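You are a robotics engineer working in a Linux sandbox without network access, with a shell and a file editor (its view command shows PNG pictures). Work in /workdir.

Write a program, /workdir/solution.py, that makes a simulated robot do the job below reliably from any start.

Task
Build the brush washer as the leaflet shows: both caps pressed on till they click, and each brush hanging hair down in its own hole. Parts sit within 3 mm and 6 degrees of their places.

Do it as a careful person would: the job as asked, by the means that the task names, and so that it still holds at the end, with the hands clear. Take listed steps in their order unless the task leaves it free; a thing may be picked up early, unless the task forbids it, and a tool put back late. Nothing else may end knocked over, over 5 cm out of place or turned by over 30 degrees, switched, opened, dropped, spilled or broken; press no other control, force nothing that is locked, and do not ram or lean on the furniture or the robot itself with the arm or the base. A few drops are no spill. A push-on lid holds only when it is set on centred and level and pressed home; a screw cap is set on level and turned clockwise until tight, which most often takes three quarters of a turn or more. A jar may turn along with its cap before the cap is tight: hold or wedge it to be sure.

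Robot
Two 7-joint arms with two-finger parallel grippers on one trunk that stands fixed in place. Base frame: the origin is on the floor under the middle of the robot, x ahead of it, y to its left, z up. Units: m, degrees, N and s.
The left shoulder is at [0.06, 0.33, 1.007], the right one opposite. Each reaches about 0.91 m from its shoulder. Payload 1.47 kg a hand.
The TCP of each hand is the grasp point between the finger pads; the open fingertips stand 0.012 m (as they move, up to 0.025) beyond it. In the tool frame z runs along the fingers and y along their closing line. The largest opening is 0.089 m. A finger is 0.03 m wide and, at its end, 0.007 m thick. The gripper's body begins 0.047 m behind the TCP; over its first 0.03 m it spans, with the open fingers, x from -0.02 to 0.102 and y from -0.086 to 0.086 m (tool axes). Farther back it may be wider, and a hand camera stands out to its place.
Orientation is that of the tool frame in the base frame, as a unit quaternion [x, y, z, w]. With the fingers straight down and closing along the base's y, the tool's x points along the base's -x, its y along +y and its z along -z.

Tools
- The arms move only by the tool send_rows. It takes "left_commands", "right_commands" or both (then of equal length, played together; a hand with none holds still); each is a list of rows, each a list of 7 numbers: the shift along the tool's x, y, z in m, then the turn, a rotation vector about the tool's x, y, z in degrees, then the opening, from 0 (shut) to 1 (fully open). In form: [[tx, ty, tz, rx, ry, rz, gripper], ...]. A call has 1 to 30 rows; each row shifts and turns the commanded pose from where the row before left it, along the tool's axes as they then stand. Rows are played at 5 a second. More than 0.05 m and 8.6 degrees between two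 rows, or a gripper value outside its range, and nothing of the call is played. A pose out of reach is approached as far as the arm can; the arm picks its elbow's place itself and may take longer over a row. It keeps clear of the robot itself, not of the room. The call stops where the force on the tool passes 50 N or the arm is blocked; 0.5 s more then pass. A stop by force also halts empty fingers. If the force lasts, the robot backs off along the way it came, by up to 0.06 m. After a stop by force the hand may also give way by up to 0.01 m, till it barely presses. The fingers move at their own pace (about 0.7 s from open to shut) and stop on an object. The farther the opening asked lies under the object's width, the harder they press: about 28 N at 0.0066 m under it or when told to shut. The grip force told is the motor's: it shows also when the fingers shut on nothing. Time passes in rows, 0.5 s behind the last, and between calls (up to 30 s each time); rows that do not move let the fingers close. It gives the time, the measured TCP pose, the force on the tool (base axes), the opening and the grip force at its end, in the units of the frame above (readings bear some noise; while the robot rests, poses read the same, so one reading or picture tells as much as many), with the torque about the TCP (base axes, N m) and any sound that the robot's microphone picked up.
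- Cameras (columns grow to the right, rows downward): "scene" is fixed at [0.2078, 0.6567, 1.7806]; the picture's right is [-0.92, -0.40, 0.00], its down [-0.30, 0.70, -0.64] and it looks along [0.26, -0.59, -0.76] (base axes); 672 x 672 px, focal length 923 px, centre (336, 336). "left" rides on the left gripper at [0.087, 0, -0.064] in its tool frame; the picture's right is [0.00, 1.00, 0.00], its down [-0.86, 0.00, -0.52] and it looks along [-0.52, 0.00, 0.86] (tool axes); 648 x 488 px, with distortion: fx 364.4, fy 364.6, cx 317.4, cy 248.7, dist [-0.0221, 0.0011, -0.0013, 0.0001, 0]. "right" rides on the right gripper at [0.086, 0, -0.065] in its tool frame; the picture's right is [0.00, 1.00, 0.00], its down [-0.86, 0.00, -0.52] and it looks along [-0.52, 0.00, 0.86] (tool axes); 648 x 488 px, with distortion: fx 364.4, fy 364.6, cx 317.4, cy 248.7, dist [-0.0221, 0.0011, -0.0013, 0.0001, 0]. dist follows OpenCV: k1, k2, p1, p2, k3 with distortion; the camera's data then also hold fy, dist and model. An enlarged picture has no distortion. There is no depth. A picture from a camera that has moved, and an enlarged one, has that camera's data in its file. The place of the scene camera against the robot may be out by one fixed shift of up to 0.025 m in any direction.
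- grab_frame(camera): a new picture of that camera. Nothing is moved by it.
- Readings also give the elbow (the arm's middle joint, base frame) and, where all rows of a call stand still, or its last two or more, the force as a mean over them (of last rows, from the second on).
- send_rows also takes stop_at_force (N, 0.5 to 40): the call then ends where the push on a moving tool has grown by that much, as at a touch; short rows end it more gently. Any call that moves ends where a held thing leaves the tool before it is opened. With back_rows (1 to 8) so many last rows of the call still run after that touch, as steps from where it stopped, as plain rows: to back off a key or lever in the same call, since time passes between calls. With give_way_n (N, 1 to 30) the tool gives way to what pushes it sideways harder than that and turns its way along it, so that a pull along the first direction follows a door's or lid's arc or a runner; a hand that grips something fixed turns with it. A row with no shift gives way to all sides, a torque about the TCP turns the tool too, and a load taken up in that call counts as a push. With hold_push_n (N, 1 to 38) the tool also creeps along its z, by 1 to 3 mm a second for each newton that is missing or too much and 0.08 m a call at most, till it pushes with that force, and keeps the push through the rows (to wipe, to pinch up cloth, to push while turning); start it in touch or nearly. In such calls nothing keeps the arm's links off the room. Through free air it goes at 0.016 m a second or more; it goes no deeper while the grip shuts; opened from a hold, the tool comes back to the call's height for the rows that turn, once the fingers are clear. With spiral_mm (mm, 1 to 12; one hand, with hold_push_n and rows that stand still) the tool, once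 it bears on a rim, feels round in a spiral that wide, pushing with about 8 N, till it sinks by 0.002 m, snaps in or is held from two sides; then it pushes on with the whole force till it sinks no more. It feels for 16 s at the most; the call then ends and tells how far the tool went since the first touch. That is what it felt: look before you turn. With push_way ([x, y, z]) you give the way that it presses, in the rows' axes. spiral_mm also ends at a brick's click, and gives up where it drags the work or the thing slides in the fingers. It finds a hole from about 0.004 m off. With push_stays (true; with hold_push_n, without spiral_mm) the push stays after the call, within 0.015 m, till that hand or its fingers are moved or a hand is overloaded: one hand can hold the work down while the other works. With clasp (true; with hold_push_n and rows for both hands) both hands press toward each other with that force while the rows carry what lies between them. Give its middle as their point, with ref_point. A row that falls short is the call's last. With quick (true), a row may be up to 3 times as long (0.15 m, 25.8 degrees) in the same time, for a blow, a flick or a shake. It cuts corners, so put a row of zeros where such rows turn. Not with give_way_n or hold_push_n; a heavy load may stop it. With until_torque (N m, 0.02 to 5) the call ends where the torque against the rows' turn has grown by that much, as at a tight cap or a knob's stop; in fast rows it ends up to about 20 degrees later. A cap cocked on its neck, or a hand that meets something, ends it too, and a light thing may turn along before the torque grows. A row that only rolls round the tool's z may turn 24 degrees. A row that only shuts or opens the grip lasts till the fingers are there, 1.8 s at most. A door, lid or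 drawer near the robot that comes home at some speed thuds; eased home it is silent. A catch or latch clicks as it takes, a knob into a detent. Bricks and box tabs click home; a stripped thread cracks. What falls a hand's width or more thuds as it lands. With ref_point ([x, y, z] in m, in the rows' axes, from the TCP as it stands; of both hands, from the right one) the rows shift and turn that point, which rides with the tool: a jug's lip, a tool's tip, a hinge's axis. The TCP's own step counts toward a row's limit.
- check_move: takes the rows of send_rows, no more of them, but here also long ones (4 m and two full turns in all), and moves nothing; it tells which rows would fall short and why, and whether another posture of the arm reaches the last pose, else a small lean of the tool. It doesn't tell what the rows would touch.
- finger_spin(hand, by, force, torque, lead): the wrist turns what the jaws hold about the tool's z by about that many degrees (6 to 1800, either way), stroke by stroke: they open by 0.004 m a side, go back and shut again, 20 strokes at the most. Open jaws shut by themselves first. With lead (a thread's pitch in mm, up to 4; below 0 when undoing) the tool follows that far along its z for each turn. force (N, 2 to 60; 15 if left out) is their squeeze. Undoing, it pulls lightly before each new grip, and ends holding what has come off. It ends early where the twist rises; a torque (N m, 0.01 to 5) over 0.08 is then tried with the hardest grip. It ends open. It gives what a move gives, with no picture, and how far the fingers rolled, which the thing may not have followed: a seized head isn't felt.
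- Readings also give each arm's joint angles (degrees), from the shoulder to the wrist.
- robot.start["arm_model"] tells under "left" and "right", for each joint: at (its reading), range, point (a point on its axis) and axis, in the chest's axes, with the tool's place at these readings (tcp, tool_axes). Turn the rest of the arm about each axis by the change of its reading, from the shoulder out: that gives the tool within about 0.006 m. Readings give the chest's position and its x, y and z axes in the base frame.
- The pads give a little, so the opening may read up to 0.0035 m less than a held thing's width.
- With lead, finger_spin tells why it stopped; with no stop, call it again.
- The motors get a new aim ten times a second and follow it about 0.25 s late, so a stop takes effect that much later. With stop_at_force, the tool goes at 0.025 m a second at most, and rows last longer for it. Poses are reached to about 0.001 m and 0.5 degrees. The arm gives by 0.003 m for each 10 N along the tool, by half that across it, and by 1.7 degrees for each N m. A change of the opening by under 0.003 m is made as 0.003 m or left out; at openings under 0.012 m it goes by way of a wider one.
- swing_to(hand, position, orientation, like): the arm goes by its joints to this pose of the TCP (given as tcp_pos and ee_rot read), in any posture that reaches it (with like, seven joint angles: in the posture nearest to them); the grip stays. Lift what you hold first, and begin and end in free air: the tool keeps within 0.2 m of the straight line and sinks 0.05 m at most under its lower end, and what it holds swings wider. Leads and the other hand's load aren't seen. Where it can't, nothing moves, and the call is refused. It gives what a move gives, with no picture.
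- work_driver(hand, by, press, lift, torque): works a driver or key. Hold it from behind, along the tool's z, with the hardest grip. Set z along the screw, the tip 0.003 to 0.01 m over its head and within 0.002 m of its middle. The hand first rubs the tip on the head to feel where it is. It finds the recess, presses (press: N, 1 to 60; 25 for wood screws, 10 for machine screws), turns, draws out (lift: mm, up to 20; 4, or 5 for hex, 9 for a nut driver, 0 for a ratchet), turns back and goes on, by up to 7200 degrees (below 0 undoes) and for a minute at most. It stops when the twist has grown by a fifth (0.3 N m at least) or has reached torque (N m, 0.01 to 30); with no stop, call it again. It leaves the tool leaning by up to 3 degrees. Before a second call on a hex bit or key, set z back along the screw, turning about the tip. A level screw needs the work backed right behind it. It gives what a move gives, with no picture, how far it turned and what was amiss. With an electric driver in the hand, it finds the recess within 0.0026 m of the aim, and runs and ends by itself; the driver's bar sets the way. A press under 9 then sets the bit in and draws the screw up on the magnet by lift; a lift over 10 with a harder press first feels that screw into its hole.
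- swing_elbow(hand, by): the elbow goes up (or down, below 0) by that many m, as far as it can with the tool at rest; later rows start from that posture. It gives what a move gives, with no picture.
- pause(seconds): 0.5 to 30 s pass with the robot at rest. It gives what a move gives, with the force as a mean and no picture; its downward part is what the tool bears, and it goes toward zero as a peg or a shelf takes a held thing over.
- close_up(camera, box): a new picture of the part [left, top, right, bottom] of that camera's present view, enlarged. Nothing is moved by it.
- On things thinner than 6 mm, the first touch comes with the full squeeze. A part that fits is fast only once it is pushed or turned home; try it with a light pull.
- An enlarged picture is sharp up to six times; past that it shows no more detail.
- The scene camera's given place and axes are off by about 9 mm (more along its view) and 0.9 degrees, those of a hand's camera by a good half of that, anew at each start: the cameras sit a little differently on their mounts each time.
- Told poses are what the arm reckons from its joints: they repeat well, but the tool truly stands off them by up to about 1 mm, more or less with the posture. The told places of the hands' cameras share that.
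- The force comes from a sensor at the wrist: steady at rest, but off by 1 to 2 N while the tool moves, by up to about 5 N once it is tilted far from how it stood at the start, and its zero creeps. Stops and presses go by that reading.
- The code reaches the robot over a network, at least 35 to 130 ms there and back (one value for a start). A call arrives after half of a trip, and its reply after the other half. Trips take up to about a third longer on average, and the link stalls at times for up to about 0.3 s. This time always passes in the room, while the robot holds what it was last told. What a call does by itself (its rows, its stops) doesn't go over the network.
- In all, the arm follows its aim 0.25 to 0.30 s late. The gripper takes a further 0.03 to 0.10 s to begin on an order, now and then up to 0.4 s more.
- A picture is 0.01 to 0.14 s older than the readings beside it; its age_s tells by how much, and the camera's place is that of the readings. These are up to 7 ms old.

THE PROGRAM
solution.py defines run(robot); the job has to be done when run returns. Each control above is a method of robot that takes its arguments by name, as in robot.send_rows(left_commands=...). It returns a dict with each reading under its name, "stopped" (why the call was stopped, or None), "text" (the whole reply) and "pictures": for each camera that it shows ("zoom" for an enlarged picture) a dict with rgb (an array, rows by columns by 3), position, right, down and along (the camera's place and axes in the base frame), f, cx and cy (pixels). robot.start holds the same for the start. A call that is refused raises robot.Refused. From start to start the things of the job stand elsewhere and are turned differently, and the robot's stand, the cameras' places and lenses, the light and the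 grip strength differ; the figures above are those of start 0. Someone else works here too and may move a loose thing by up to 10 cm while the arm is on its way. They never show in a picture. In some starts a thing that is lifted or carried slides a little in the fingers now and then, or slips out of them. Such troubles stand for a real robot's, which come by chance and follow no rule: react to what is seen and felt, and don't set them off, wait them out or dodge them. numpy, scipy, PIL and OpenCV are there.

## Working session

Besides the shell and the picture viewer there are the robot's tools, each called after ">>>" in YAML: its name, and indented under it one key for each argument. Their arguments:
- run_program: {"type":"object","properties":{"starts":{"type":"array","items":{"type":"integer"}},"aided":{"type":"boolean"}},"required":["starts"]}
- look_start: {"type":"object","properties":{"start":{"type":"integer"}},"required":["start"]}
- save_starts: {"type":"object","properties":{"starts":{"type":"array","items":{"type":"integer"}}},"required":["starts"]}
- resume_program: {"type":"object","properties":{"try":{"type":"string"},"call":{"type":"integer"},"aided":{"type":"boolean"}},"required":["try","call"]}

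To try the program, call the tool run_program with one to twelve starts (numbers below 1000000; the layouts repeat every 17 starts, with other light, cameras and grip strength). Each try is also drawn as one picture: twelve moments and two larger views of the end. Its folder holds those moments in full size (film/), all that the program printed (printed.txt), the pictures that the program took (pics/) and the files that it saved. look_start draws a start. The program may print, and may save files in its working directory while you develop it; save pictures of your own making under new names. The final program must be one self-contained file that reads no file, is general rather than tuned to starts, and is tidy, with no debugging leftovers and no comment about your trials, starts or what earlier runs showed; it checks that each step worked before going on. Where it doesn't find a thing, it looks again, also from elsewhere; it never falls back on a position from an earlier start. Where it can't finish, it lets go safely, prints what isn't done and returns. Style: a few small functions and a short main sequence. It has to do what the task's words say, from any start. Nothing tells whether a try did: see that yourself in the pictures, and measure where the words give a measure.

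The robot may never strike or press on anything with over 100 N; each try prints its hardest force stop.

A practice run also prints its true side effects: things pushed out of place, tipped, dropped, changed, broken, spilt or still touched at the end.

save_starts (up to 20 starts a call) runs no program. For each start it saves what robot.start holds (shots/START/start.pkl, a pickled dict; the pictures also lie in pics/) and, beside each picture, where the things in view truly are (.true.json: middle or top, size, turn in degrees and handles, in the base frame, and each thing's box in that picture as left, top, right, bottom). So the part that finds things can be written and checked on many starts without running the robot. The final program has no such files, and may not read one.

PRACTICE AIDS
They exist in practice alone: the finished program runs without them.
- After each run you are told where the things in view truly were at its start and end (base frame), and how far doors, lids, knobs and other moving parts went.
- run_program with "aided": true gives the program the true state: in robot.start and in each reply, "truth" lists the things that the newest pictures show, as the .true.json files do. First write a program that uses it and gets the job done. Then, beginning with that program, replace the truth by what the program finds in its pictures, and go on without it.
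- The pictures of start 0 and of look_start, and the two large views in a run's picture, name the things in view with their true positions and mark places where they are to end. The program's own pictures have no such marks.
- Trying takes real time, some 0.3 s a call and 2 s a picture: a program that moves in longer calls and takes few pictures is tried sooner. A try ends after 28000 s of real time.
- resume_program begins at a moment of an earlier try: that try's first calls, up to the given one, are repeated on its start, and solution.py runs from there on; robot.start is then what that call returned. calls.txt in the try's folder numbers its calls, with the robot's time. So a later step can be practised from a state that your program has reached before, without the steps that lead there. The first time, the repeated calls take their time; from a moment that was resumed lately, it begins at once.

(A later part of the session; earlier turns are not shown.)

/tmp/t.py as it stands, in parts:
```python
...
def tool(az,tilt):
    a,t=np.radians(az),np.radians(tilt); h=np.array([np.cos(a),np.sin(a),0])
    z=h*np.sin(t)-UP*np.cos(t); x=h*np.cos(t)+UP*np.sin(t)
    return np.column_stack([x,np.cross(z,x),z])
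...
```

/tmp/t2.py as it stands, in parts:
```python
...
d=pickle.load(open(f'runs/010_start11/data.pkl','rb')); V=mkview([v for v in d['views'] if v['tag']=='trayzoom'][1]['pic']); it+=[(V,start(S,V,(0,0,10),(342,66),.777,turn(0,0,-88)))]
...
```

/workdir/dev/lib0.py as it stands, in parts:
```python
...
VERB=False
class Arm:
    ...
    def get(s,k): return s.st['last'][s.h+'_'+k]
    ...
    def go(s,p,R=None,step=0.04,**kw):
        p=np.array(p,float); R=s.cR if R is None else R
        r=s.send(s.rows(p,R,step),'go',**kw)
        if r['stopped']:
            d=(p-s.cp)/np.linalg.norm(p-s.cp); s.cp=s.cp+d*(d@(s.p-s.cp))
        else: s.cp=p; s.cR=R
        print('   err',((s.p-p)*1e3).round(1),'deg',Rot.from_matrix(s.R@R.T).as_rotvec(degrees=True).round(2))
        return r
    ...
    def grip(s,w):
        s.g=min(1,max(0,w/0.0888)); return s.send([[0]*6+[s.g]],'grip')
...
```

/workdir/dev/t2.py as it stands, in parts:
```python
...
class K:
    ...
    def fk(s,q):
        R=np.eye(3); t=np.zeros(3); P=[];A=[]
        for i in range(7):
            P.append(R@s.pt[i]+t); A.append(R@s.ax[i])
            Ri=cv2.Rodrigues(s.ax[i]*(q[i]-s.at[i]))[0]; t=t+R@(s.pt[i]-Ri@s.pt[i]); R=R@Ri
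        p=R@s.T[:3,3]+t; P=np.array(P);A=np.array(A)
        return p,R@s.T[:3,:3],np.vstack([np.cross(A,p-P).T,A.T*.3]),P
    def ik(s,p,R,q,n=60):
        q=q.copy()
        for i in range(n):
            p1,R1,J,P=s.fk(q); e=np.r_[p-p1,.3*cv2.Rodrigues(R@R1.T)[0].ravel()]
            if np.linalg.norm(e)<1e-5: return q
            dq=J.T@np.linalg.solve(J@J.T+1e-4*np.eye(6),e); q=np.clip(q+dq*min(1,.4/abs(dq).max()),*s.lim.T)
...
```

View /workdir/out/a.png

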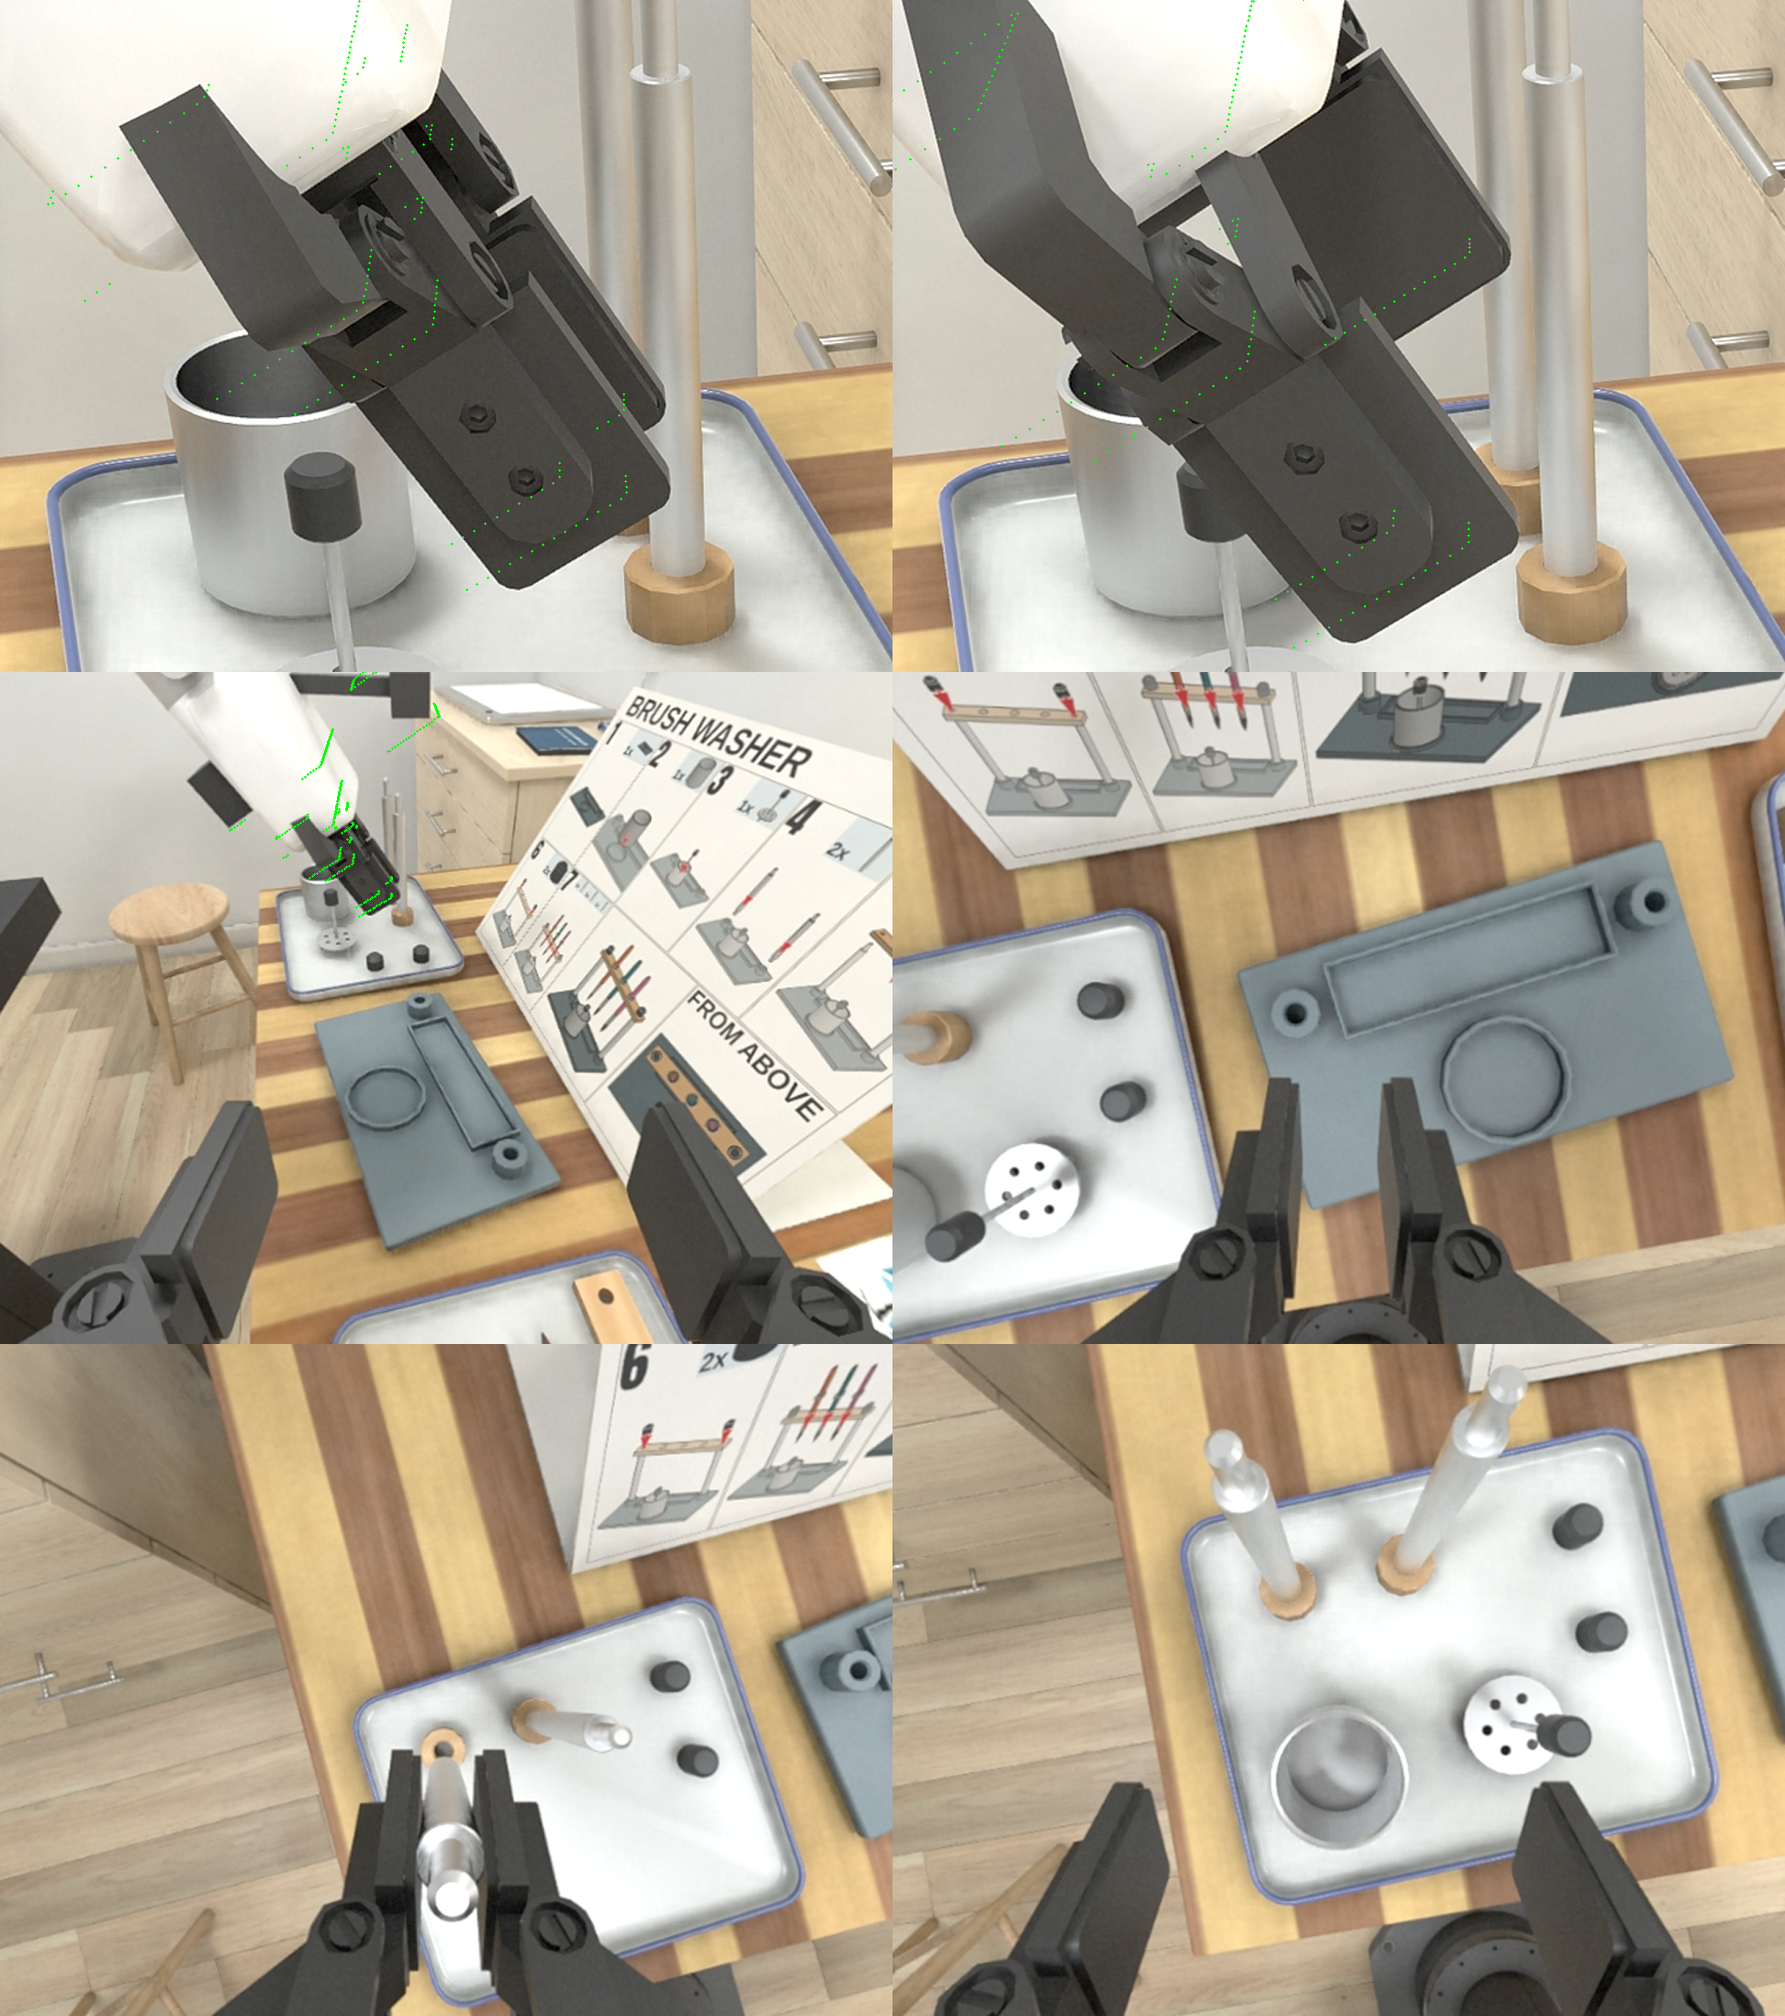

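```bash
cd /workdir && cat > /tmp/k.py <<'EOF'
src=open('dev/t2.py').read().split('def explore')[0]; exec(src)
print(np.degrees(k.lim).round())
k=K(d['arm_model']['left'])
def sim(q,poses):
    q=np.radians(q); p,R,_,_=k.fk(q)
    for p2,R2 in poses:
        rv=Rot.from_matrix(R.T@R2).as_rotvec()
        for s in np.linspace(0,1,25)[1:]:
            q2=k.ik(p+(np.array(p2)-p)*s,R@Rot.from_rotvec(rv*s).as_matrix(),q)
            if q2 is None: print('fail'); return
            q=q2
        p,R=np.array(p2),R2; print(np.degrees(q).round(),k.fk(q)[3][3].round(2))
sim([-104.4, 69.2, 136.2, 144.0, -69.3, 73.8, 54.1],[([.687,.065,1],tool(-25,31)),([.687,.065,.795],tool(-25,31)),([.687,.065,1],tool(-25,31)),([.661,-.038,.968],tool(-35,31)),([.58,.2,1.02],tool(-70,70))])
for P,T in (([.40,.50,1.10],tool(0,36)),([.42,.45,1.10],tool(0,31))):
  for seed in ([-70,60,85,140,-90,70,45],[-60,30,60,140,-60,60,45],[-80,40,90,140,-60,70,60]):
    q=k.ik(np.array(P),T,np.radians(seed),200); print(P,None if q is None else (np.degrees(q).round(1),k.fk(q)[3][3].round(2)))
EOF
python3 /tmp/k.py
```

```text
[[-175.  175.]
 [-116.  118.]
 [-175.  175.]
 [  -3.  181.]
 [-175.  175.]
 [ -95.  178.]
 [-175.  175.]]
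[-35.  57.  87.  92. -75.  60.  36.] [0.29 0.43 1.16]
[-30.  70.  68.  97. -96.  44.  49.] [0.33 0.43 1.09]
[-35.  57.  86.  92. -75.  60.  36.] [0.29 0.43 1.16]
[-22.  61.  83.  88. -77.  58.  34.] [0.32 0.38 1.14]
[-79. 103. 102. 126. -60.  44. -35.] [0.17 0.6  0.95]
[0.4, 0.5, 1.1] (array([-133.3,   81.6,  136.1,  139.5,  -57.9,   76.2,   17.3]), array([-0.11,  0.56,  1.09]))
[0.4, 0.5, 1.1] (array([-144.7,   71.4,  136.2,  141. ,  -47.7,   65. ,    9.8]), array([-0.14,  0.51,  1.14]))
[0.4, 0.5, 1.1] (array([-132.8,   82.1,  136.2,  139.5,  -58.3,   76.7,   17.6]), array([-0.11,  0.56,  1.09]))
[0.42, 0.45, 1.1] (array([-126.3,   73.8,  137.7,  137.3,  -55.3,   77.9,   24.9]), array([-0.07,  0.57,  1.13]))
[0.42, 0.45, 1.1] (array([-136.6,   65.5,  138.8,  138.5,  -46.7,   68.6,   18.4]), array([-0.1 ,  0.53,  1.16]))
[0.42, 0.45, 1.1] (array([-125.8,   74.1,  137.7,  137.2,  -55.6,   78.3,   25.1]), array([-0.07,  0.57,  1.12]))
```

```bash
cd /workdir && cat > dev/e7.py <<'EOF'
def run(robot):
    global VERB; VERB=True
    st={'last':robot.start}; L=Arm(robot,'left',st); R=Arm(robot,'right',st); data=[]
    def swing(A,p,T,like):
        r=st['last']=robot.swing_to(hand=A.h,position=[float(v) for v in p],orientation=[float(v) for v in Rot.from_matrix(T).as_quat()],like=like)
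        A.cp=np.array(p); A.cR=T; print('swing',r['clock'],A.get('joint angles'),A.get('elbow'),r['stopped'])
    def snap(A,tag,box=(0,0,648,488)):
        st['last']=robot.pause(seconds=.5); r=robot.close_up(camera=A.h,box=list(box))
        data.append(dict(tag=tag,hand=A.h,pic=r['pictures']['zoom'],L=(L.p,L.R,L.get('grip_width')),R=(R.p,R.R,R.get('grip_width')),truth=r['truth']))
    for A,s in ((L,1),(R,-1)): swing(A,[.42,.45*s,1.1],tool(0,31),[-126.3,73.8,137.7,137.3,-55.3,77.9,24.9])
    for A,s in ((L,1),(R,-1)):
        A.go([.5,.15*s,1.15],tool(0,31)); snap(A,'high')
        b=np.array([t for t in data[-1]['truth'] if t['name']=='washer base'][0]['centre'])
        A.go([b[0]-.06,b[1]+.24*s,1.03],tool(0,31)); snap(A,'tray')
        A.go([.42,.45*s,1.1],tool(0,31))
    if abs(b[0]-.64)<.002:
        L.go([.62,.05,1.03],tool(0,50)); R.go([.52,-.25,1.15],tool(90,110)); L.grip(.02); snap(R,'side'); L.grip(.0888); snap(R,'side')
        L.go([.62,.05,1.08],tool(0,50)@Rot.from_rotvec([0,0,90],degrees=True).as_matrix()); snap(R,'side'); L.grip(.03); snap(R,'side')
        r=robot.check_move(left_commands=[[0,0,.1,0,0,0,1],[0,0,.3,0,0,0,1]]); print(r)
    pickle.dump(data,open('data.pkl','wb'))
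EOF
cat dev/lib0.py dev/e7.py > solution.py
```

```text
(no output)
```

>>> run_program:
  starts: [5,0,1,2,3,6,7,8,9,10,12,13]
  aided: true

```text
start 5: the program ran to its end; ended at 51 s after 31 calls; force stops 0; side effects: none; picture: runs/012_start5/film.png
truly, at the start (base frame, m): washer base middle [0.64, -0.137, 0.774], turned -83.0 degrees; rinsing pot middle [0.592, 0.205, 0.792], turned -87.0 degrees; pot sieve middle [0.596, 0.115, 0.801], turned -87.0 degrees; washer post middle [0.682, 0.214, 0.845], turned -87.0 degrees; washer post middle [0.685, 0.154, 0.845], turned -87.0 degrees; brush rail middle [0.711, -0.422, 0.769], turned -91.0 degrees; orange brush middle [0.621, -0.423, 0.778], turned -1.0 degrees; teal brush middle [0.665, -0.423, 0.778], turned -1.0 degrees; pink brush middle [0.577, -0.422, 0.778], turned -1.0 degrees; post cap middle [0.688, 0.064, 0.772], turned -87.0 degrees; post cap middle [0.634, 0.062, 0.772], turned -87.0 degrees
truly, at the end (base frame, m): washer base middle [0.64, -0.137, 0.774], turned -83.0 degrees; rinsing pot middle [0.592, 0.205, 0.792], turned -87.0 degrees; pot sieve middle [0.596, 0.115, 0.801], turned -87.0 degrees; washer post middle [0.682, 0.214, 0.845], turned -87.0 degrees; washer post middle [0.685, 0.154, 0.845], turned -87.0 degrees; brush rail middle [0.711, -0.422, 0.769], turned -91.0 degrees; orange brush middle [0.621, -0.423, 0.778], turned -1.0 degrees; teal brush middle [0.665, -0.423, 0.778], turned -1.0 degrees; pink brush middle [0.577, -0.422, 0.778], turned -1.0 degrees; post cap middle [0.688, 0.064, 0.772], turned -87.0 degrees; post cap middle [0.634, 0.062, 0.772], turned -87.0 degrees; washer part tray middle [0.63, 0.142, 0.77], turned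 -87.0 degrees; washer leaflet middle [0.865, -0.105, 0.893], turned -90.0 degrees; hanging part tray middle [0.646, -0.421, 0.768], turned -91.0 degrees
truly, parts that move: brush drawer slides from 0 (shut) to 300 (open) mm: 0 at the start, 0 to 0 on the way, 0 at the end
0.09 -0.32]
49.4 grip left [0.6203 0.05   1.0796] F [-0.5, -0.4, 0.5] T [0.03, -0.01, 0.05] w 0.0296 0.0 q [-104, -4, 132, 113, -48, 26, -23] []
{'stopped': None, 'text': 'left hand would fall short: row 2 (row 2: the arm is stretched; short by 0.045 m and 0.0 degrees; no clear posture reaches the last pose from here)', 'left hand would fall short': 'row 2 (row 2: the arm is stretched; short by 0.045 m and 0.0 degrees; no clear posture reaches the last pose from here)', 'truth': [{'name': 'washer base', 'centre': [0.64, -0.137, 0.774], 'size': [0.24, 0.136, 0.028], 'yaw': -83.0, 'tilt': 0, 'foot_top_z': [0.76, 0.788]}, {'name': 'rinsing pot', 'centre': [0.592, 0.205, 0.792], 'size': [0.058, 0.058, 0.056], 'yaw': -87.0, 'tilt': 0, 'foot_top_z': [0.764, 0.82]}, {'name': 'pot sieve', 'centre': [0.596, 0.115, 0.801], 'size': [0.049, 0.048, 0.074], 'yaw': -87.0, 'tilt': 0, 'foot_top_z': [0.764, 0.838]}, {'name': 'washer post', 'centre': [0.682, 0.214, 0.845], 'size': [0.014, 0.014, 0.159], 'yaw': -87.0, 'tilt': 0, 'foot_top_z': [0.766, 0.925]}, {'name': 'washer post', 'centre': [0.685, 0.154, 0.845], 'size': [0.014, 0.014, 0.159], 'yaw': -87.0, 'tilt': 0, 'foot_top_z': [0.766, 0.925]}, {'name': 'brush rail', 'centre': [0.711, -0.422, 0.769], 'size': [0.216, 0.03, 0.01], 'yaw': -91.0, 'tilt': 0, 'foot_top_z': [0.764, 0.774]}, {'name': 'orange brush', 'centre': [0.621, -0.423, 0.778], 'size': [0.021, 0.02, 0.174], 'yaw': -1.0, 'tilt': 90, 'foot_top_z': [0.767, 0.789]}, {'name': 'teal brush', 'centre': [0.665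, -0.423, 0.778], 'size': [0.021, 0.02, 0.174], 'yaw': -1.0, 'tilt': 90, 'foot_top_z': [0.767, 0.789]}, {'name': 'pink brush', 'centre': [0.577, -0.422, 0.778], 'size': [0.021, 0.02, 0.174], 'yaw': -1.0, 'tilt': 90, 'foot_top_z': [0.767, 0.789]}, {'name': 'post cap', 'centre': [0.688, 0.064, 0.772], 'size': [0.02, 0.02, 0.016], 'yaw': -87.0, 'tilt': 0, 'foot_top_z': [0.764, 0.78]}, {'name': 'post cap', 'centre': [0.634, 0.062, 0.772], 'size': [0.02, 0.02, 0.016], 'yaw': -87.0, 'tilt': 0, 'foot_top_z': [0.764, 0.78]}, {'name': 'washer part tray', 'centre': [0.63, 0.142, 0.77], 'size': [0.24, 0.2, 0.02], 'yaw': -87.0, 'tilt': 0, 'foot_top_z': [0.76, 0.78]}, {'name': 'washer leaflet', 'centre': [0.865, -0.105, 0.893], 'size': [0.42, 0.193, 0.265], 'yaw': -90.0, 'tilt': 0, 'foot_top_z': [0.76, 1.025]}, {'name': 'hanging part tray', 'centre': [0.646, -0.421, 0.768], 'size': [0.24, 0.2, 0.017], 'yaw': -91.0, 'tilt': 0, 'foot_top_z': [0.76, 0.777]}], 'pictures': {}}

start 0: the program ran to its end; ended at 25 s after 16 calls; force stops 0; side effects: none; picture: runs/012_start0/film.png
truly, at the start (base frame, m): washer base middle [0.623, -0.052, 0.774], turned -91.0 degrees; rinsing pot middle [0.569, 0.291, 0.792], turned -95.0 degrees; pot sieve middle [0.561, 0.202, 0.801], turned -95.0 degrees; washer post middle [0.659, 0.288, 0.845], turned -95.0 degrees; washer post middle [0.654, 0.229, 0.845], turned -95.0 degrees; brush rail middle [0.667, -0.322, 0.769], turned -93.0 degrees; orange brush middle [0.577, -0.319, 0.778], turned -3.0 degrees; teal brush middle [0.621, -0.321, 0.778], turned -3.0 degrees; pink brush middle [0.533, -0.316, 0.778], turned -3.0 degrees; post cap middle [0.645, 0.139, 0.772], turned -95.0 degrees; post cap middle [0.591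, 0.144, 0.772], turned -95.0 degrees; blank sheet middle [0.58, -0.56, 0.76], its own corners [[0.499, -0.483, 0.761], [0.511, -0.648, 0.761], [0.66, -0.637, 0.761], [0.649, -0.473, 0.761]], 100% lying open
truly, at the end (base frame, m): washer base middle [0.623, -0.052, 0.774], turned -91.0 degrees; rinsing pot middle [0.569, 0.291, 0.792], turned -95.0 degrees; pot sieve middle [0.561, 0.202, 0.801], turned -95.0 degrees; washer post middle [0.659, 0.288, 0.845], turned -95.0 degrees; washer post middle [0.654, 0.229, 0.845], turned -95.0 degrees; brush rail middle [0.667, -0.322, 0.769], turned -93.0 degrees; orange brush middle [0.577, -0.319, 0.778], turned -3.0 degrees; teal brush middle [0.621, -0.321, 0.778], turned -3.0 degrees; pink brush middle [0.533, -0.316, 0.778], turned -3.0 degrees; post cap middle [0.645, 0.139, 0.772], turned -95.0 degrees; post cap middle [0.591, 0.144, 0.772], turned -95.0 degrees; blank sheet middle [0.58, -0.56, 0.76], its own corners [[0.499, -0.483, 0.761], [0.511, -0.648, 0.761], [0.66, -0.637, 0.761], [0.649, -0.473, 0.761]], 100% lying open; hanging part tray middle [0.601, -0.318, 0.768], turned -93.0 degrees; washer part tray middle [0.598, 0.224, 0.77], turned -95.0 degrees
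truly, parts that move: brush drawer slides from 0 (shut) to 300 (open) mm: 0 at the start, 0 to 0 on the way, 0 at the end
swing 3.9 [-126.4, 73.9, 137.8, 137.4, -55.4, 77.7, 25.0] [-0.0719, 0.569, 1.1258] None
swing 8.2 [-126.2, 73.9, 137.7, 137.2, -55.1, 78.0, 24.9] [-0.0722, -0.5691, 1.1259] None
10.5 go left [0.5008 0.1497 1.1502] F [0.3, 0.2, 0.1] T [-0.01, 0.03, -0.01] w 0.0888 0.1 q [-98, 30, 140, 116, -43, 67, 52] []   err [ 0.8 -0.3  0.2] deg [0.02 0.04 0.36]
13.0 go left [0.5621 0.1879 1.0302] F [0.2, -0.8, -0.1] T [0.08, 0.02, 0.05] w 0.0888 0.1 q [-97, 21, 121, 127, -45, 42, 50] []   err [-0.9 -0.1  0.2] deg [-0.03  0.04  0.11]
16.4 go left [0.4198 0.4503 1.1003] F [0.3, 0.3, -0.1] T [-0.04, 0.02, -0.02] w 0.0888 0.1 q [-131, 70, 138, 138, -52, 73, 22] []   err [-0.2  0.3  0.3] deg [-0.06 -0.21  0.22]
18.6 go right [ 0.5005 -0.1502  1.1508] F [0.2, -0.4, 0.5] T [0.04, 0.06, 0.02] w 0.0888 0.2 q [-99, 29, 140, 116, -42, 67, 52] []   err [ 0.5 -0.2  0.8] deg [-0.19  0.15 -0.17]
21.4 go right [ 0.5629 -0.2915  1.03  ] F [0.1, -0.1, 0.2] T [0.04, 0.04, 0.01] w 0.0888 0.0 q [-104, 35, 118, 130, -54, 46, 42] []   err [-0.1  0.5  0. ] deg [-0.03  0.04  0.11]
25.1 go right [ 0.4209 -0.4494  1.0995] F [0.1, -0.6, 0.1] T [0.08, 0.03, 0.05] w 0.0888 0.0 q [-132, 69, 138, 138, -50, 72, 21] []   err [ 0.9  0.6 -0.5] deg [-0.11  0.04 -0.03]

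start 1: the program ran to its end; ended at 27 s after 16 calls; force stops 0; side effects: none; picture: runs/012_start1/film.png
truly, at the start (base frame, m): washer base middle [0.524, -0.148, 0.774], turned -86.0 degrees; rinsing pot middle [0.508, 0.191, 0.792], turned -92.0 degrees; pot sieve middle [0.504, 0.101, 0.801], turned -92.0 degrees; washer post middle [0.598, 0.193, 0.845], turned -92.0 degrees; washer post middle [0.596, 0.133, 0.845], turned -92.0 degrees; brush rail middle [0.61, -0.423, 0.769], turned -86.0 degrees; orange brush middle [0.52, -0.431, 0.778], turned 4.0 degrees; teal brush middle [0.564, -0.428, 0.778], turned 4.0 degrees; pink brush middle [0.476, -0.434, 0.778], turned 4.0 degrees; post cap middle [0.592, 0.043, 0.772], turned -92.0 degrees; post cap middle [0.537, 0.045, 0.772], turned -92.0 degrees; washer part tray middle [0.54, 0.125, 0.77], turned -92.0 degrees; hanging part tray middle [0.544, -0.428, 0.768], turned -86.0 degrees; washer leaflet middle [0.765, -0.105, 0.893], turned -90.0 degrees; brush drawer middle [0.596, -0.06, 0.648], slid to 0.0 (shut 0.0, open 0.3)
truly, at the end (base frame, m): washer base middle [0.524, -0.148, 0.774], turned -86.0 degrees; rinsing pot middle [0.508, 0.191, 0.792], turned -92.0 degrees; pot sieve middle [0.504, 0.101, 0.801], turned -92.0 degrees; washer post middle [0.598, 0.193, 0.845], turned -92.0 degrees; washer post middle [0.596, 0.133, 0.845], turned -92.0 degrees; brush rail middle [0.61, -0.423, 0.769], turned -86.0 degrees; orange brush middle [0.52, -0.431, 0.778], turned 4.0 degrees; teal brush middle [0.564, -0.428, 0.778], turned 4.0 degrees; pink brush middle [0.476, -0.434, 0.778], turned 4.0 degrees; post cap middle [0.592, 0.043, 0.772], turned -92.0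 degrees; post cap middle [0.537, 0.045, 0.772], turned -92.0 degrees; hanging part tray middle [0.544, -0.428, 0.768], turned -86.0 degrees; blank sheet middle [0.53, -0.66, 0.76], its own corners [[0.449, -0.583, 0.761], [0.461, -0.748, 0.761], [0.61, -0.737, 0.761], [0.599, -0.573, 0.761]], 100% lying open
truly, parts that move: brush drawer slides from 0 (shut) to 300 (open) mm: 0 at the start, 0 to 0 on the way, 0 at the end
swing 5.0 [-126.2, 74.1, 137.8, 137.3, -55.4, 78.0, 24.7] [-0.0721, 0.5699, 1.1249] None
swing 8.7 [-125.6, 74.2, 137.7, 137.0, -55.6, 78.6, 25.0] [-0.0692, -0.571, 1.1239] None
11.7 go left [0.5005 0.1503 1.1504] F [-0.2, -0.1, 0.2] T [0.01, 0.01, 0.03] w 0.0888 0.1 q [-99, 29, 140, 117, -42, 66, 52] []   err [0.5 0.3 0.4] deg [ 0.03  0.04 -0.11]
14.6 go left [0.4641 0.0929 1.0297] F [0.1, -0.1, 0.3] T [0.02, 0.04, 0.03] w 0.0888 0.1 q [-99, 24, 141, 133, -48, 51, 68] []   err [ 0.1  0.9 -0.3] deg [ 0.14  0.04 -0.08]
19.3 go left [0.4203 0.4497 1.1   ] F [0.1, -0.1, 0.1] T [0.02, 0.03, 0.03] w 0.0888 0.1 q [-126, 74, 138, 137, -56, 78, 25] []   err [ 0.3 -0.3  0. ] deg [ 0.03  0.04 -0.11]
21.6 go right [ 0.5005 -0.1504  1.1503] F [0.0, -0.3, 0.4] T [0.01, 0.0, 0.01] w 0.0888 0.1 q [-99, 29, 140, 116, -42, 66, 52] []   err [ 0.5 -0.4  0.3] deg [-0.08  0.15 -0.14]
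24.9 go right [ 0.4636 -0.3877  1.0301] F [-0.9, 0.4, -0.1] T [-0.06, -0.12, -0.02] w 0.0888 0.1 q [-123, 64, 129, 145, -61, 61, 35] []   err [-0.4  0.3  0.1] deg [-0.03 -0.1   0.11]
27.4 go right [ 0.42   -0.4501  1.1006] F [-0.4, -0.1, -0.1] T [0.0, -0.07, 0.0] w 0.0888 0.0 q [-129, 71, 138, 138, -53, 75, 23] []   err [ 0.  -0.1  0.6] deg [-0.03 -0.1   0.11]

start 2: the program ran to its end; ended at 26 s after 16 calls; force stops 0; side effects: none; picture: runs/012_start2/film.png
truly, at the start (base frame, m): washer base middle [0.676, -0.081, 0.774], turned -86.0 degrees; rinsing pot middle [0.61, 0.26, 0.792], turned -92.0 degrees; pot sieve middle [0.607, 0.171, 0.801], turned -92.0 degrees; washer post middle [0.701, 0.263, 0.845], turned -92.0 degrees; washer post middle [0.699, 0.203, 0.845], turned -92.0 degrees; brush rail middle [0.726, -0.36, 0.769], turned -90.0 degrees; orange brush middle [0.635, -0.362, 0.778], turned 0.0 degrees; teal brush middle [0.679, -0.362, 0.778], turned 0.0 degrees; pink brush middle [0.591, -0.362, 0.778], turned 0.0 degrees; post cap middle [0.696, 0.113, 0.772], turned -92.0 degrees; post cap middle [0.641, 0.115, 0.772], turned -92.0 degrees; hanging part tray middle [0.66, -0.36, 0.768], turned -90.0 degrees
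truly, at the end (base frame, m): washer base middle [0.676, -0.081, 0.774], turned -86.0 degrees; rinsing pot middle [0.61, 0.26, 0.792], turned -92.0 degrees; pot sieve middle [0.607, 0.171, 0.801], turned -92.0 degrees; washer post middle [0.701, 0.263, 0.845], turned -92.0 degrees; washer post middle [0.699, 0.203, 0.845], turned -92.0 degrees; brush rail middle [0.726, -0.36, 0.769], turned -90.0 degrees; orange brush middle [0.635, -0.362, 0.778], turned 0.0 degrees; teal brush middle [0.679, -0.362, 0.778], turned 0.0 degrees; pink brush middle [0.591, -0.362, 0.778], turned 0.0 degrees; hanging part tray middle [0.66, -0.36, 0.768], turned -90.0 degrees; blank sheet middle [0.63, -0.61, 0.76], its own corners [[0.549, -0.533, 0.761], [0.561, -0.698, 0.761], [0.71, -0.687, 0.761], [0.699, -0.523, 0.761]], 100% lying open
truly, parts that move: brush drawer slides from 0 (shut) to 300 (open) mm: 0 at the start, 0 to 0 on the way, 0 at the end
swing 3.8 [-126.1, 73.7, 137.8, 137.2, -55.5, 78.1, 25.2] [-0.0709, 0.569, 1.1272] None
swing 8.8 [-126.2, 73.9, 137.7, 137.1, -55.2, 78.1, 25.0] [-0.071, -0.5691, 1.1258] None
11.0 go left [0.5009 0.1497 1.1505] F [0.8, 0.0, -0.1] T [0.01, 0.11, -0.01] w 0.0888 0.0 q [-99, 29, 140, 116, -42, 66, 52] []   err [ 0.9 -0.3  0.5] deg [-0.06  0.04  0.22]
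13.9 go left [0.6157 0.1592 1.0302] F [-0.4, -0.4, 0.0] T [0.04, 0.0, 0.0] w 0.0888 0.0 q [-85, -3, 104, 117, -13, 33, 28] []   err [-0.3  0.2  0.2] deg [-0.03  0.04  0.11]
17.4 go left [0.4194 0.4492 1.1001] F [0.1, -0.9, 0.0] T [0.13, 0.06, 0.05] w 0.0888 0.0 q [-133, 69, 138, 138, -50, 72, 21] []   err [-0.6 -0.8  0.1] deg [-0.11 -0.32 -0.03]
19.6 go right [ 0.5002 -0.1497  1.1497] F [-0.3, -0.6, -0.3] T [0.08, -0.07, 0.05] w 0.0888 0.0 q [-99, 29, 141, 117, -42, 66, 52] []   err [ 0.2  0.3 -0.3] deg [-0.05 -0.1  -0.25]
22.5 go right [ 0.6164 -0.3206  1.0303] F [-0.1, 0.2, 0.2] T [0.0, 0.0, 0.01] w 0.0888 0.0 q [-93, 29, 103, 121, -48, 41, 34] []   err [0.4 0.4 0.3] deg [-0.03 -0.1   0.11]
25.6 go right [ 0.4192 -0.4496  1.0991] F [0.2, -0.4, -0.2] T [0.05, 0.02, 0.03] w 0.0888 0.1 q [-135, 67, 139, 139, -48, 70, 20] []   err [-0.8  0.4 -0.9] deg [ 0.   -0.32  0.  ]

start 3: the program ran to its end; ended at 28 s after 16 calls; force stops 0; side effects: none; picture: runs/012_start3/film.png
truly, at the start (base frame, m): washer base middle [0.674, -0.089, 0.774], turned -94.0 degrees; rinsing pot middle [0.619, 0.268, 0.792], turned -90.0 degrees; pot sieve middle [0.619, 0.178, 0.801], turned -90.0 degrees; washer post middle [0.71, 0.273, 0.845], turned -90.0 degrees; washer post middle [0.709, 0.213, 0.845], turned -90.0 degrees; brush rail middle [0.708, -0.377, 0.769], turned -89.0 degrees; orange brush middle [0.617, -0.38, 0.778], turned 1.0 degrees; teal brush middle [0.661, -0.38, 0.778], turned 1.0 degrees; pink brush middle [0.573, -0.381, 0.778], turned 1.0 degrees; post cap middle [0.708, 0.123, 0.772], turned -90.0 degrees; post cap middle [0.653, 0.123, 0.772], turned -90.0 degrees
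truly, at the end (base frame, m): washer base middle [0.674, -0.089, 0.774], turned -94.0 degrees; rinsing pot middle [0.619, 0.268, 0.792], turned -90.0 degrees; pot sieve middle [0.619, 0.178, 0.801], turned -90.0 degrees; washer post middle [0.71, 0.273, 0.845], turned -90.0 degrees; washer post middle [0.709, 0.213, 0.845], turned -90.0 degrees; brush rail middle [0.708, -0.377, 0.769], turned -89.0 degrees; orange brush middle [0.617, -0.38, 0.778], turned 1.0 degrees; teal brush middle [0.661, -0.38, 0.778], turned 1.0 degrees; pink brush middle [0.573, -0.381, 0.778], turned 1.0 degrees; post cap middle [0.708, 0.123, 0.772], turned -90.0 degrees; post cap middle [0.653, 0.123, 0.772], turned -90.0 degrees; hanging part tray middle [0.642, -0.378, 0.768], turned -89.0 degrees; blank sheet middle [0.63, -0.61, 0.76], its own corners [[0.549, -0.533, 0.761], [0.561, -0.698, 0.761], [0.71, -0.687, 0.761], [0.699, -0.523, 0.761]], 100% lying open
truly, parts that move: brush drawer slides from 0 (shut) to 300 (open) mm: 0 at the start, 0 to 0 on the way, 0 at the end
swing 4.2 [-126.3, 73.9, 137.7, 137.3, -55.3, 77.9, 24.7] [-0.0722, 0.5691, 1.1251] None
swing 8.9 [-126.4, 74.0, 137.8, 137.5, -55.4, 77.7, 25.0] [-0.0721, -0.569, 1.1249] None
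12.0 go left [0.5003 0.151  1.1501] F [0.1, 0.0, -0.2] T [0.01, 0.0, 0.0] w 0.0889 0.2 q [-99, 30, 140, 117, -42, 66, 52] []   err [0.3 1.  0.1] deg [-0.08  0.15 -0.14]
14.8 go left [0.6141 0.1531 1.0303] F [0.5, 0.7, -0.3] T [-0.08, 0.01, -0.05] w 0.0889 0.1 q [-88, -3, 108, 117, -13, 34, 29] []   err [0.1 2.1 0.3] deg [-0.14  0.15  0.08]
19.4 go left [0.4207 0.4495 1.1   ] F [0.0, 0.2, -0.7] T [-0.01, -0.04, -0.02] w 0.0889 0.0 q [-133, 68, 138, 138, -50, 72, 21] []   err [ 0.7 -0.5  0. ] deg [-0.08  0.15 -0.14]
21.8 go right [ 0.5007 -0.1505  1.1498] F [0.1, -0.6, 0.1] T [0.03, 0.05, 0.02] w 0.0889 0.1 q [-98, 30, 140, 117, -43, 67, 53] []   err [ 0.7 -0.5 -0.2] deg [ 0.06 -0.1  -0.22]
25.0 go right [ 0.614  -0.3291  1.0299] F [0.0, 0.3, 0.1] T [-0.03, 0.04, 0.0] w 0.0889 0.1 q [-94, 30, 104, 121, -49, 42, 33] []   err [-0.  -0.1 -0.1] deg [ 0.08 -0.1   0.14]
28.0 go right [ 0.4195 -0.4503  1.1002] F [-0.1, 0.1, 0.1] T [-0.03, 0.05, -0.02] w 0.0889 0.1 q [-135, 67, 138, 139, -49, 70, 20] []   err [-0.5 -0.3  0.2] deg [ 0.   -0.32  0.  ]

start 6: the program ran to its end; ended at 29 s after 16 calls; force stops 0; side effects: none; picture: runs/012_start6/film.png
truly, at the start (base frame, m): washer base middle [0.7, -0.035, 0.774], turned -94.0 degrees; rinsing pot middle [0.658, 0.323, 0.792], turned -89.0 degrees; pot sieve middle [0.66, 0.233, 0.801], turned -89.0 degrees; washer post middle [0.748, 0.33, 0.845], turned -89.0 degrees; washer post middle [0.749, 0.27, 0.845], turned -89.0 degrees; brush rail middle [0.764, -0.344, 0.769], turned -87.0 degrees; orange brush middle [0.674, -0.351, 0.778], turned 3.0 degrees; teal brush middle [0.718, -0.348, 0.778], turned 3.0 degrees; pink brush middle [0.63, -0.353, 0.778], turned 3.0 degrees; post cap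 middle [0.751, 0.18, 0.772], turned -89.0 degrees; post cap middle [0.696, 0.179, 0.772], turned -89.0 degrees; hanging part tray middle [0.698, -0.347, 0.768], turned -87.0 degrees
truly, at the end (base frame, m): washer base middle [0.7, -0.035, 0.774], turned -94.0 degrees; rinsing pot middle [0.658, 0.323, 0.792], turned -89.0 degrees; pot sieve middle [0.66, 0.233, 0.801], turned -89.0 degrees; washer post middle [0.748, 0.33, 0.845], turned -89.0 degrees; washer post middle [0.749, 0.27, 0.845], turned -89.0 degrees; brush rail middle [0.764, -0.344, 0.769], turned -87.0 degrees; orange brush middle [0.674, -0.351, 0.778], turned 3.0 degrees; teal brush middle [0.718, -0.348, 0.778], turned 3.0 degrees; pink brush middle [0.63, -0.353, 0.778], turned 3.0 degrees; post cap middle [0.751, 0.18, 0.772], turned -89.0 degrees; post cap middle [0.696, 0.179, 0.772], turned -89.0 degrees; blank sheet middle [0.68, -0.56, 0.76], its own corners [[0.599, -0.483, 0.761], [0.611, -0.648, 0.761], [0.76, -0.637, 0.761], [0.749, -0.473, 0.761]], 100% lying open; hanging part tray middle [0.698, -0.347, 0.768], turned -87.0 degrees
truly, parts that move: brush drawer slides from 0 (shut) to 300 (open) mm: 0 at the start, 0 to 0 on the way, 0 at the end
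swing 4.1 [-126.0, 74.1, 137.6, 137.2, -55.5, 78.1, 24.9] [-0.0711, 0.57, 1.1249] None
swing 9.2 [-126.1, 74.0, 137.6, 137.1, -55.2, 78.0, 24.6] [-0.071, -0.5698, 1.1251] None
12.2 go left [0.5005 0.1512 1.15  ] F [0.3, 0.5, 0.2] T [-0.09, 0.06, -0.02] w 0.0888 0.1 q [-99, 30, 140, 117, -42, 66, 52] []   err [0.5 1.2 0. ] deg [-0.08  0.15 -0.14]
15.2 go left [0.6403 0.2076 1.0301] F [0.5, 0.9, 0.2] T [-0.12, 0.07, -0.05] w 0.0888 0.0 q [-60, 10, 76, 114, -30, 36, 34] []   err [0.3 2.6 0.1] deg [-0.08  0.15 -0.14]
19.7 go left [0.421  0.4495 1.1001] F [0.4, 0.7, 0.0] T [-0.1, 0.05, -0.03] w 0.0888 0.0 q [-136, 66, 139, 138, -47, 69, 19] []   err [ 1.  -0.5  0.1] deg [ 0.03  0.15 -0.11]
21.9 go right [ 0.4998 -0.1499  1.1503] F [0.4, 0.1, -0.2] T [-0.01, 0.01, -0.01] w 0.0888 0.0 q [-99, 29, 141, 117, -42, 67, 52] []   err [-0.2  0.1  0.3] deg [-0.16  0.04 -0.28]
25.6 go right [ 0.6403 -0.2738  1.0298] F [0.2, 0.1, -0.2] T [-0.01, 0.01, 0.0] w 0.0888 0.1 q [-79, 18, 91, 116, -38, 37, 33] []   err [ 0.3  1.2 -0.2] deg [-0.19 -0.1  -0.17]
29.1 go right [ 0.4198 -0.4495  1.1003] F [0.3, 0.5, -0.1] T [-0.07, 0.04, -0.04] w 0.0888 0.0 q [-136, 66, 139, 138, -47, 69, 19] []   err [-0.2  0.5  0.3] deg [ 0.03  0.04 -0.11]

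start 7: the program ran to its end; ended at 26 s after 16 calls; force stops 0; side effects: none; picture: runs/012_start7/film.png
truly, at the start (base frame, m): washer base middle [0.583, 0.056, 0.774], turned -88.0 degrees; rinsing pot middle [0.566, 0.385, 0.792], turned -87.0 degrees; pot sieve middle [0.57, 0.295, 0.801], turned -87.0 degrees; washer post middle [0.656, 0.394, 0.845], turned -87.0 degrees; washer post middle [0.659, 0.334, 0.845], turned -87.0 degrees; brush rail middle [0.662, -0.22, 0.769], turned -91.0 degrees; orange brush middle [0.572, -0.22, 0.778], turned -1.0 degrees; teal brush middle [0.616, -0.221, 0.778], turned -1.0 degrees; pink brush middle [0.528, -0.219, 0.778], turned -1.0 degrees; post cap middle [0.663, 0.244, 0.772], turned -87.0 degrees; post cap middle [0.608, 0.241, 0.772], turned -87.0 degrees; hanging part tray middle [0.596, -0.219, 0.768], turned -91.0 degrees; washer part tray middle [0.604, 0.321, 0.77], turned -87.0 degrees
truly, at the end (base frame, m): washer base middle [0.583, 0.056, 0.774], turned -88.0 degrees; rinsing pot middle [0.566, 0.385, 0.792], turned -87.0 degrees; pot sieve middle [0.57, 0.295, 0.801], turned -87.0 degrees; washer post middle [0.656, 0.394, 0.845], turned -87.0 degrees; washer post middle [0.659, 0.334, 0.845], turned -87.0 degrees; brush rail middle [0.662, -0.22, 0.769], turned -91.0 degrees; orange brush middle [0.572, -0.22, 0.778], turned -1.0 degrees; teal brush middle [0.616, -0.221, 0.778], turned -1.0 degrees; pink brush middle [0.528, -0.219, 0.778], turned -1.0 degrees; post cap middle [0.663, 0.244, 0.772], turned -87.0 degrees; post cap middle [0.608, 0.241, 0.772], turned -87.0 degrees; blank sheet middle [0.58, -0.46, 0.76], its own corners [[0.499, -0.383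, 0.761], [0.511, -0.548, 0.761], [0.66, -0.537, 0.761], [0.649, -0.373, 0.761]], 100% lying open; washer part tray middle [0.604, 0.321, 0.77], turned -87.0 degrees; hanging part tray middle [0.596, -0.219, 0.768], turned -91.0 degrees
truly, parts that move: brush drawer slides from 0 (shut) to 300 (open) mm: 0 at the start, 0 to 0 on the way, 0 at the end
swing 4.6 [-126.4, 74.1, 137.8, 137.5, -55.4, 77.8, 24.7] [-0.0731, 0.569, 1.1251] None
swing 9.7 [-126.4, 73.9, 137.8, 137.4, -55.4, 77.9, 25.0] [-0.072, -0.5691, 1.1261] None
11.8 go left [0.5001 0.1497 1.1505] F [0.0, -0.1, 0.4] T [0.04, 0.02, 0.04] w 0.0889 0.0 q [-99, 29, 140, 116, -42, 66, 52] []   err [ 0.1 -0.3  0.5] deg [0.02 0.04 0.36]
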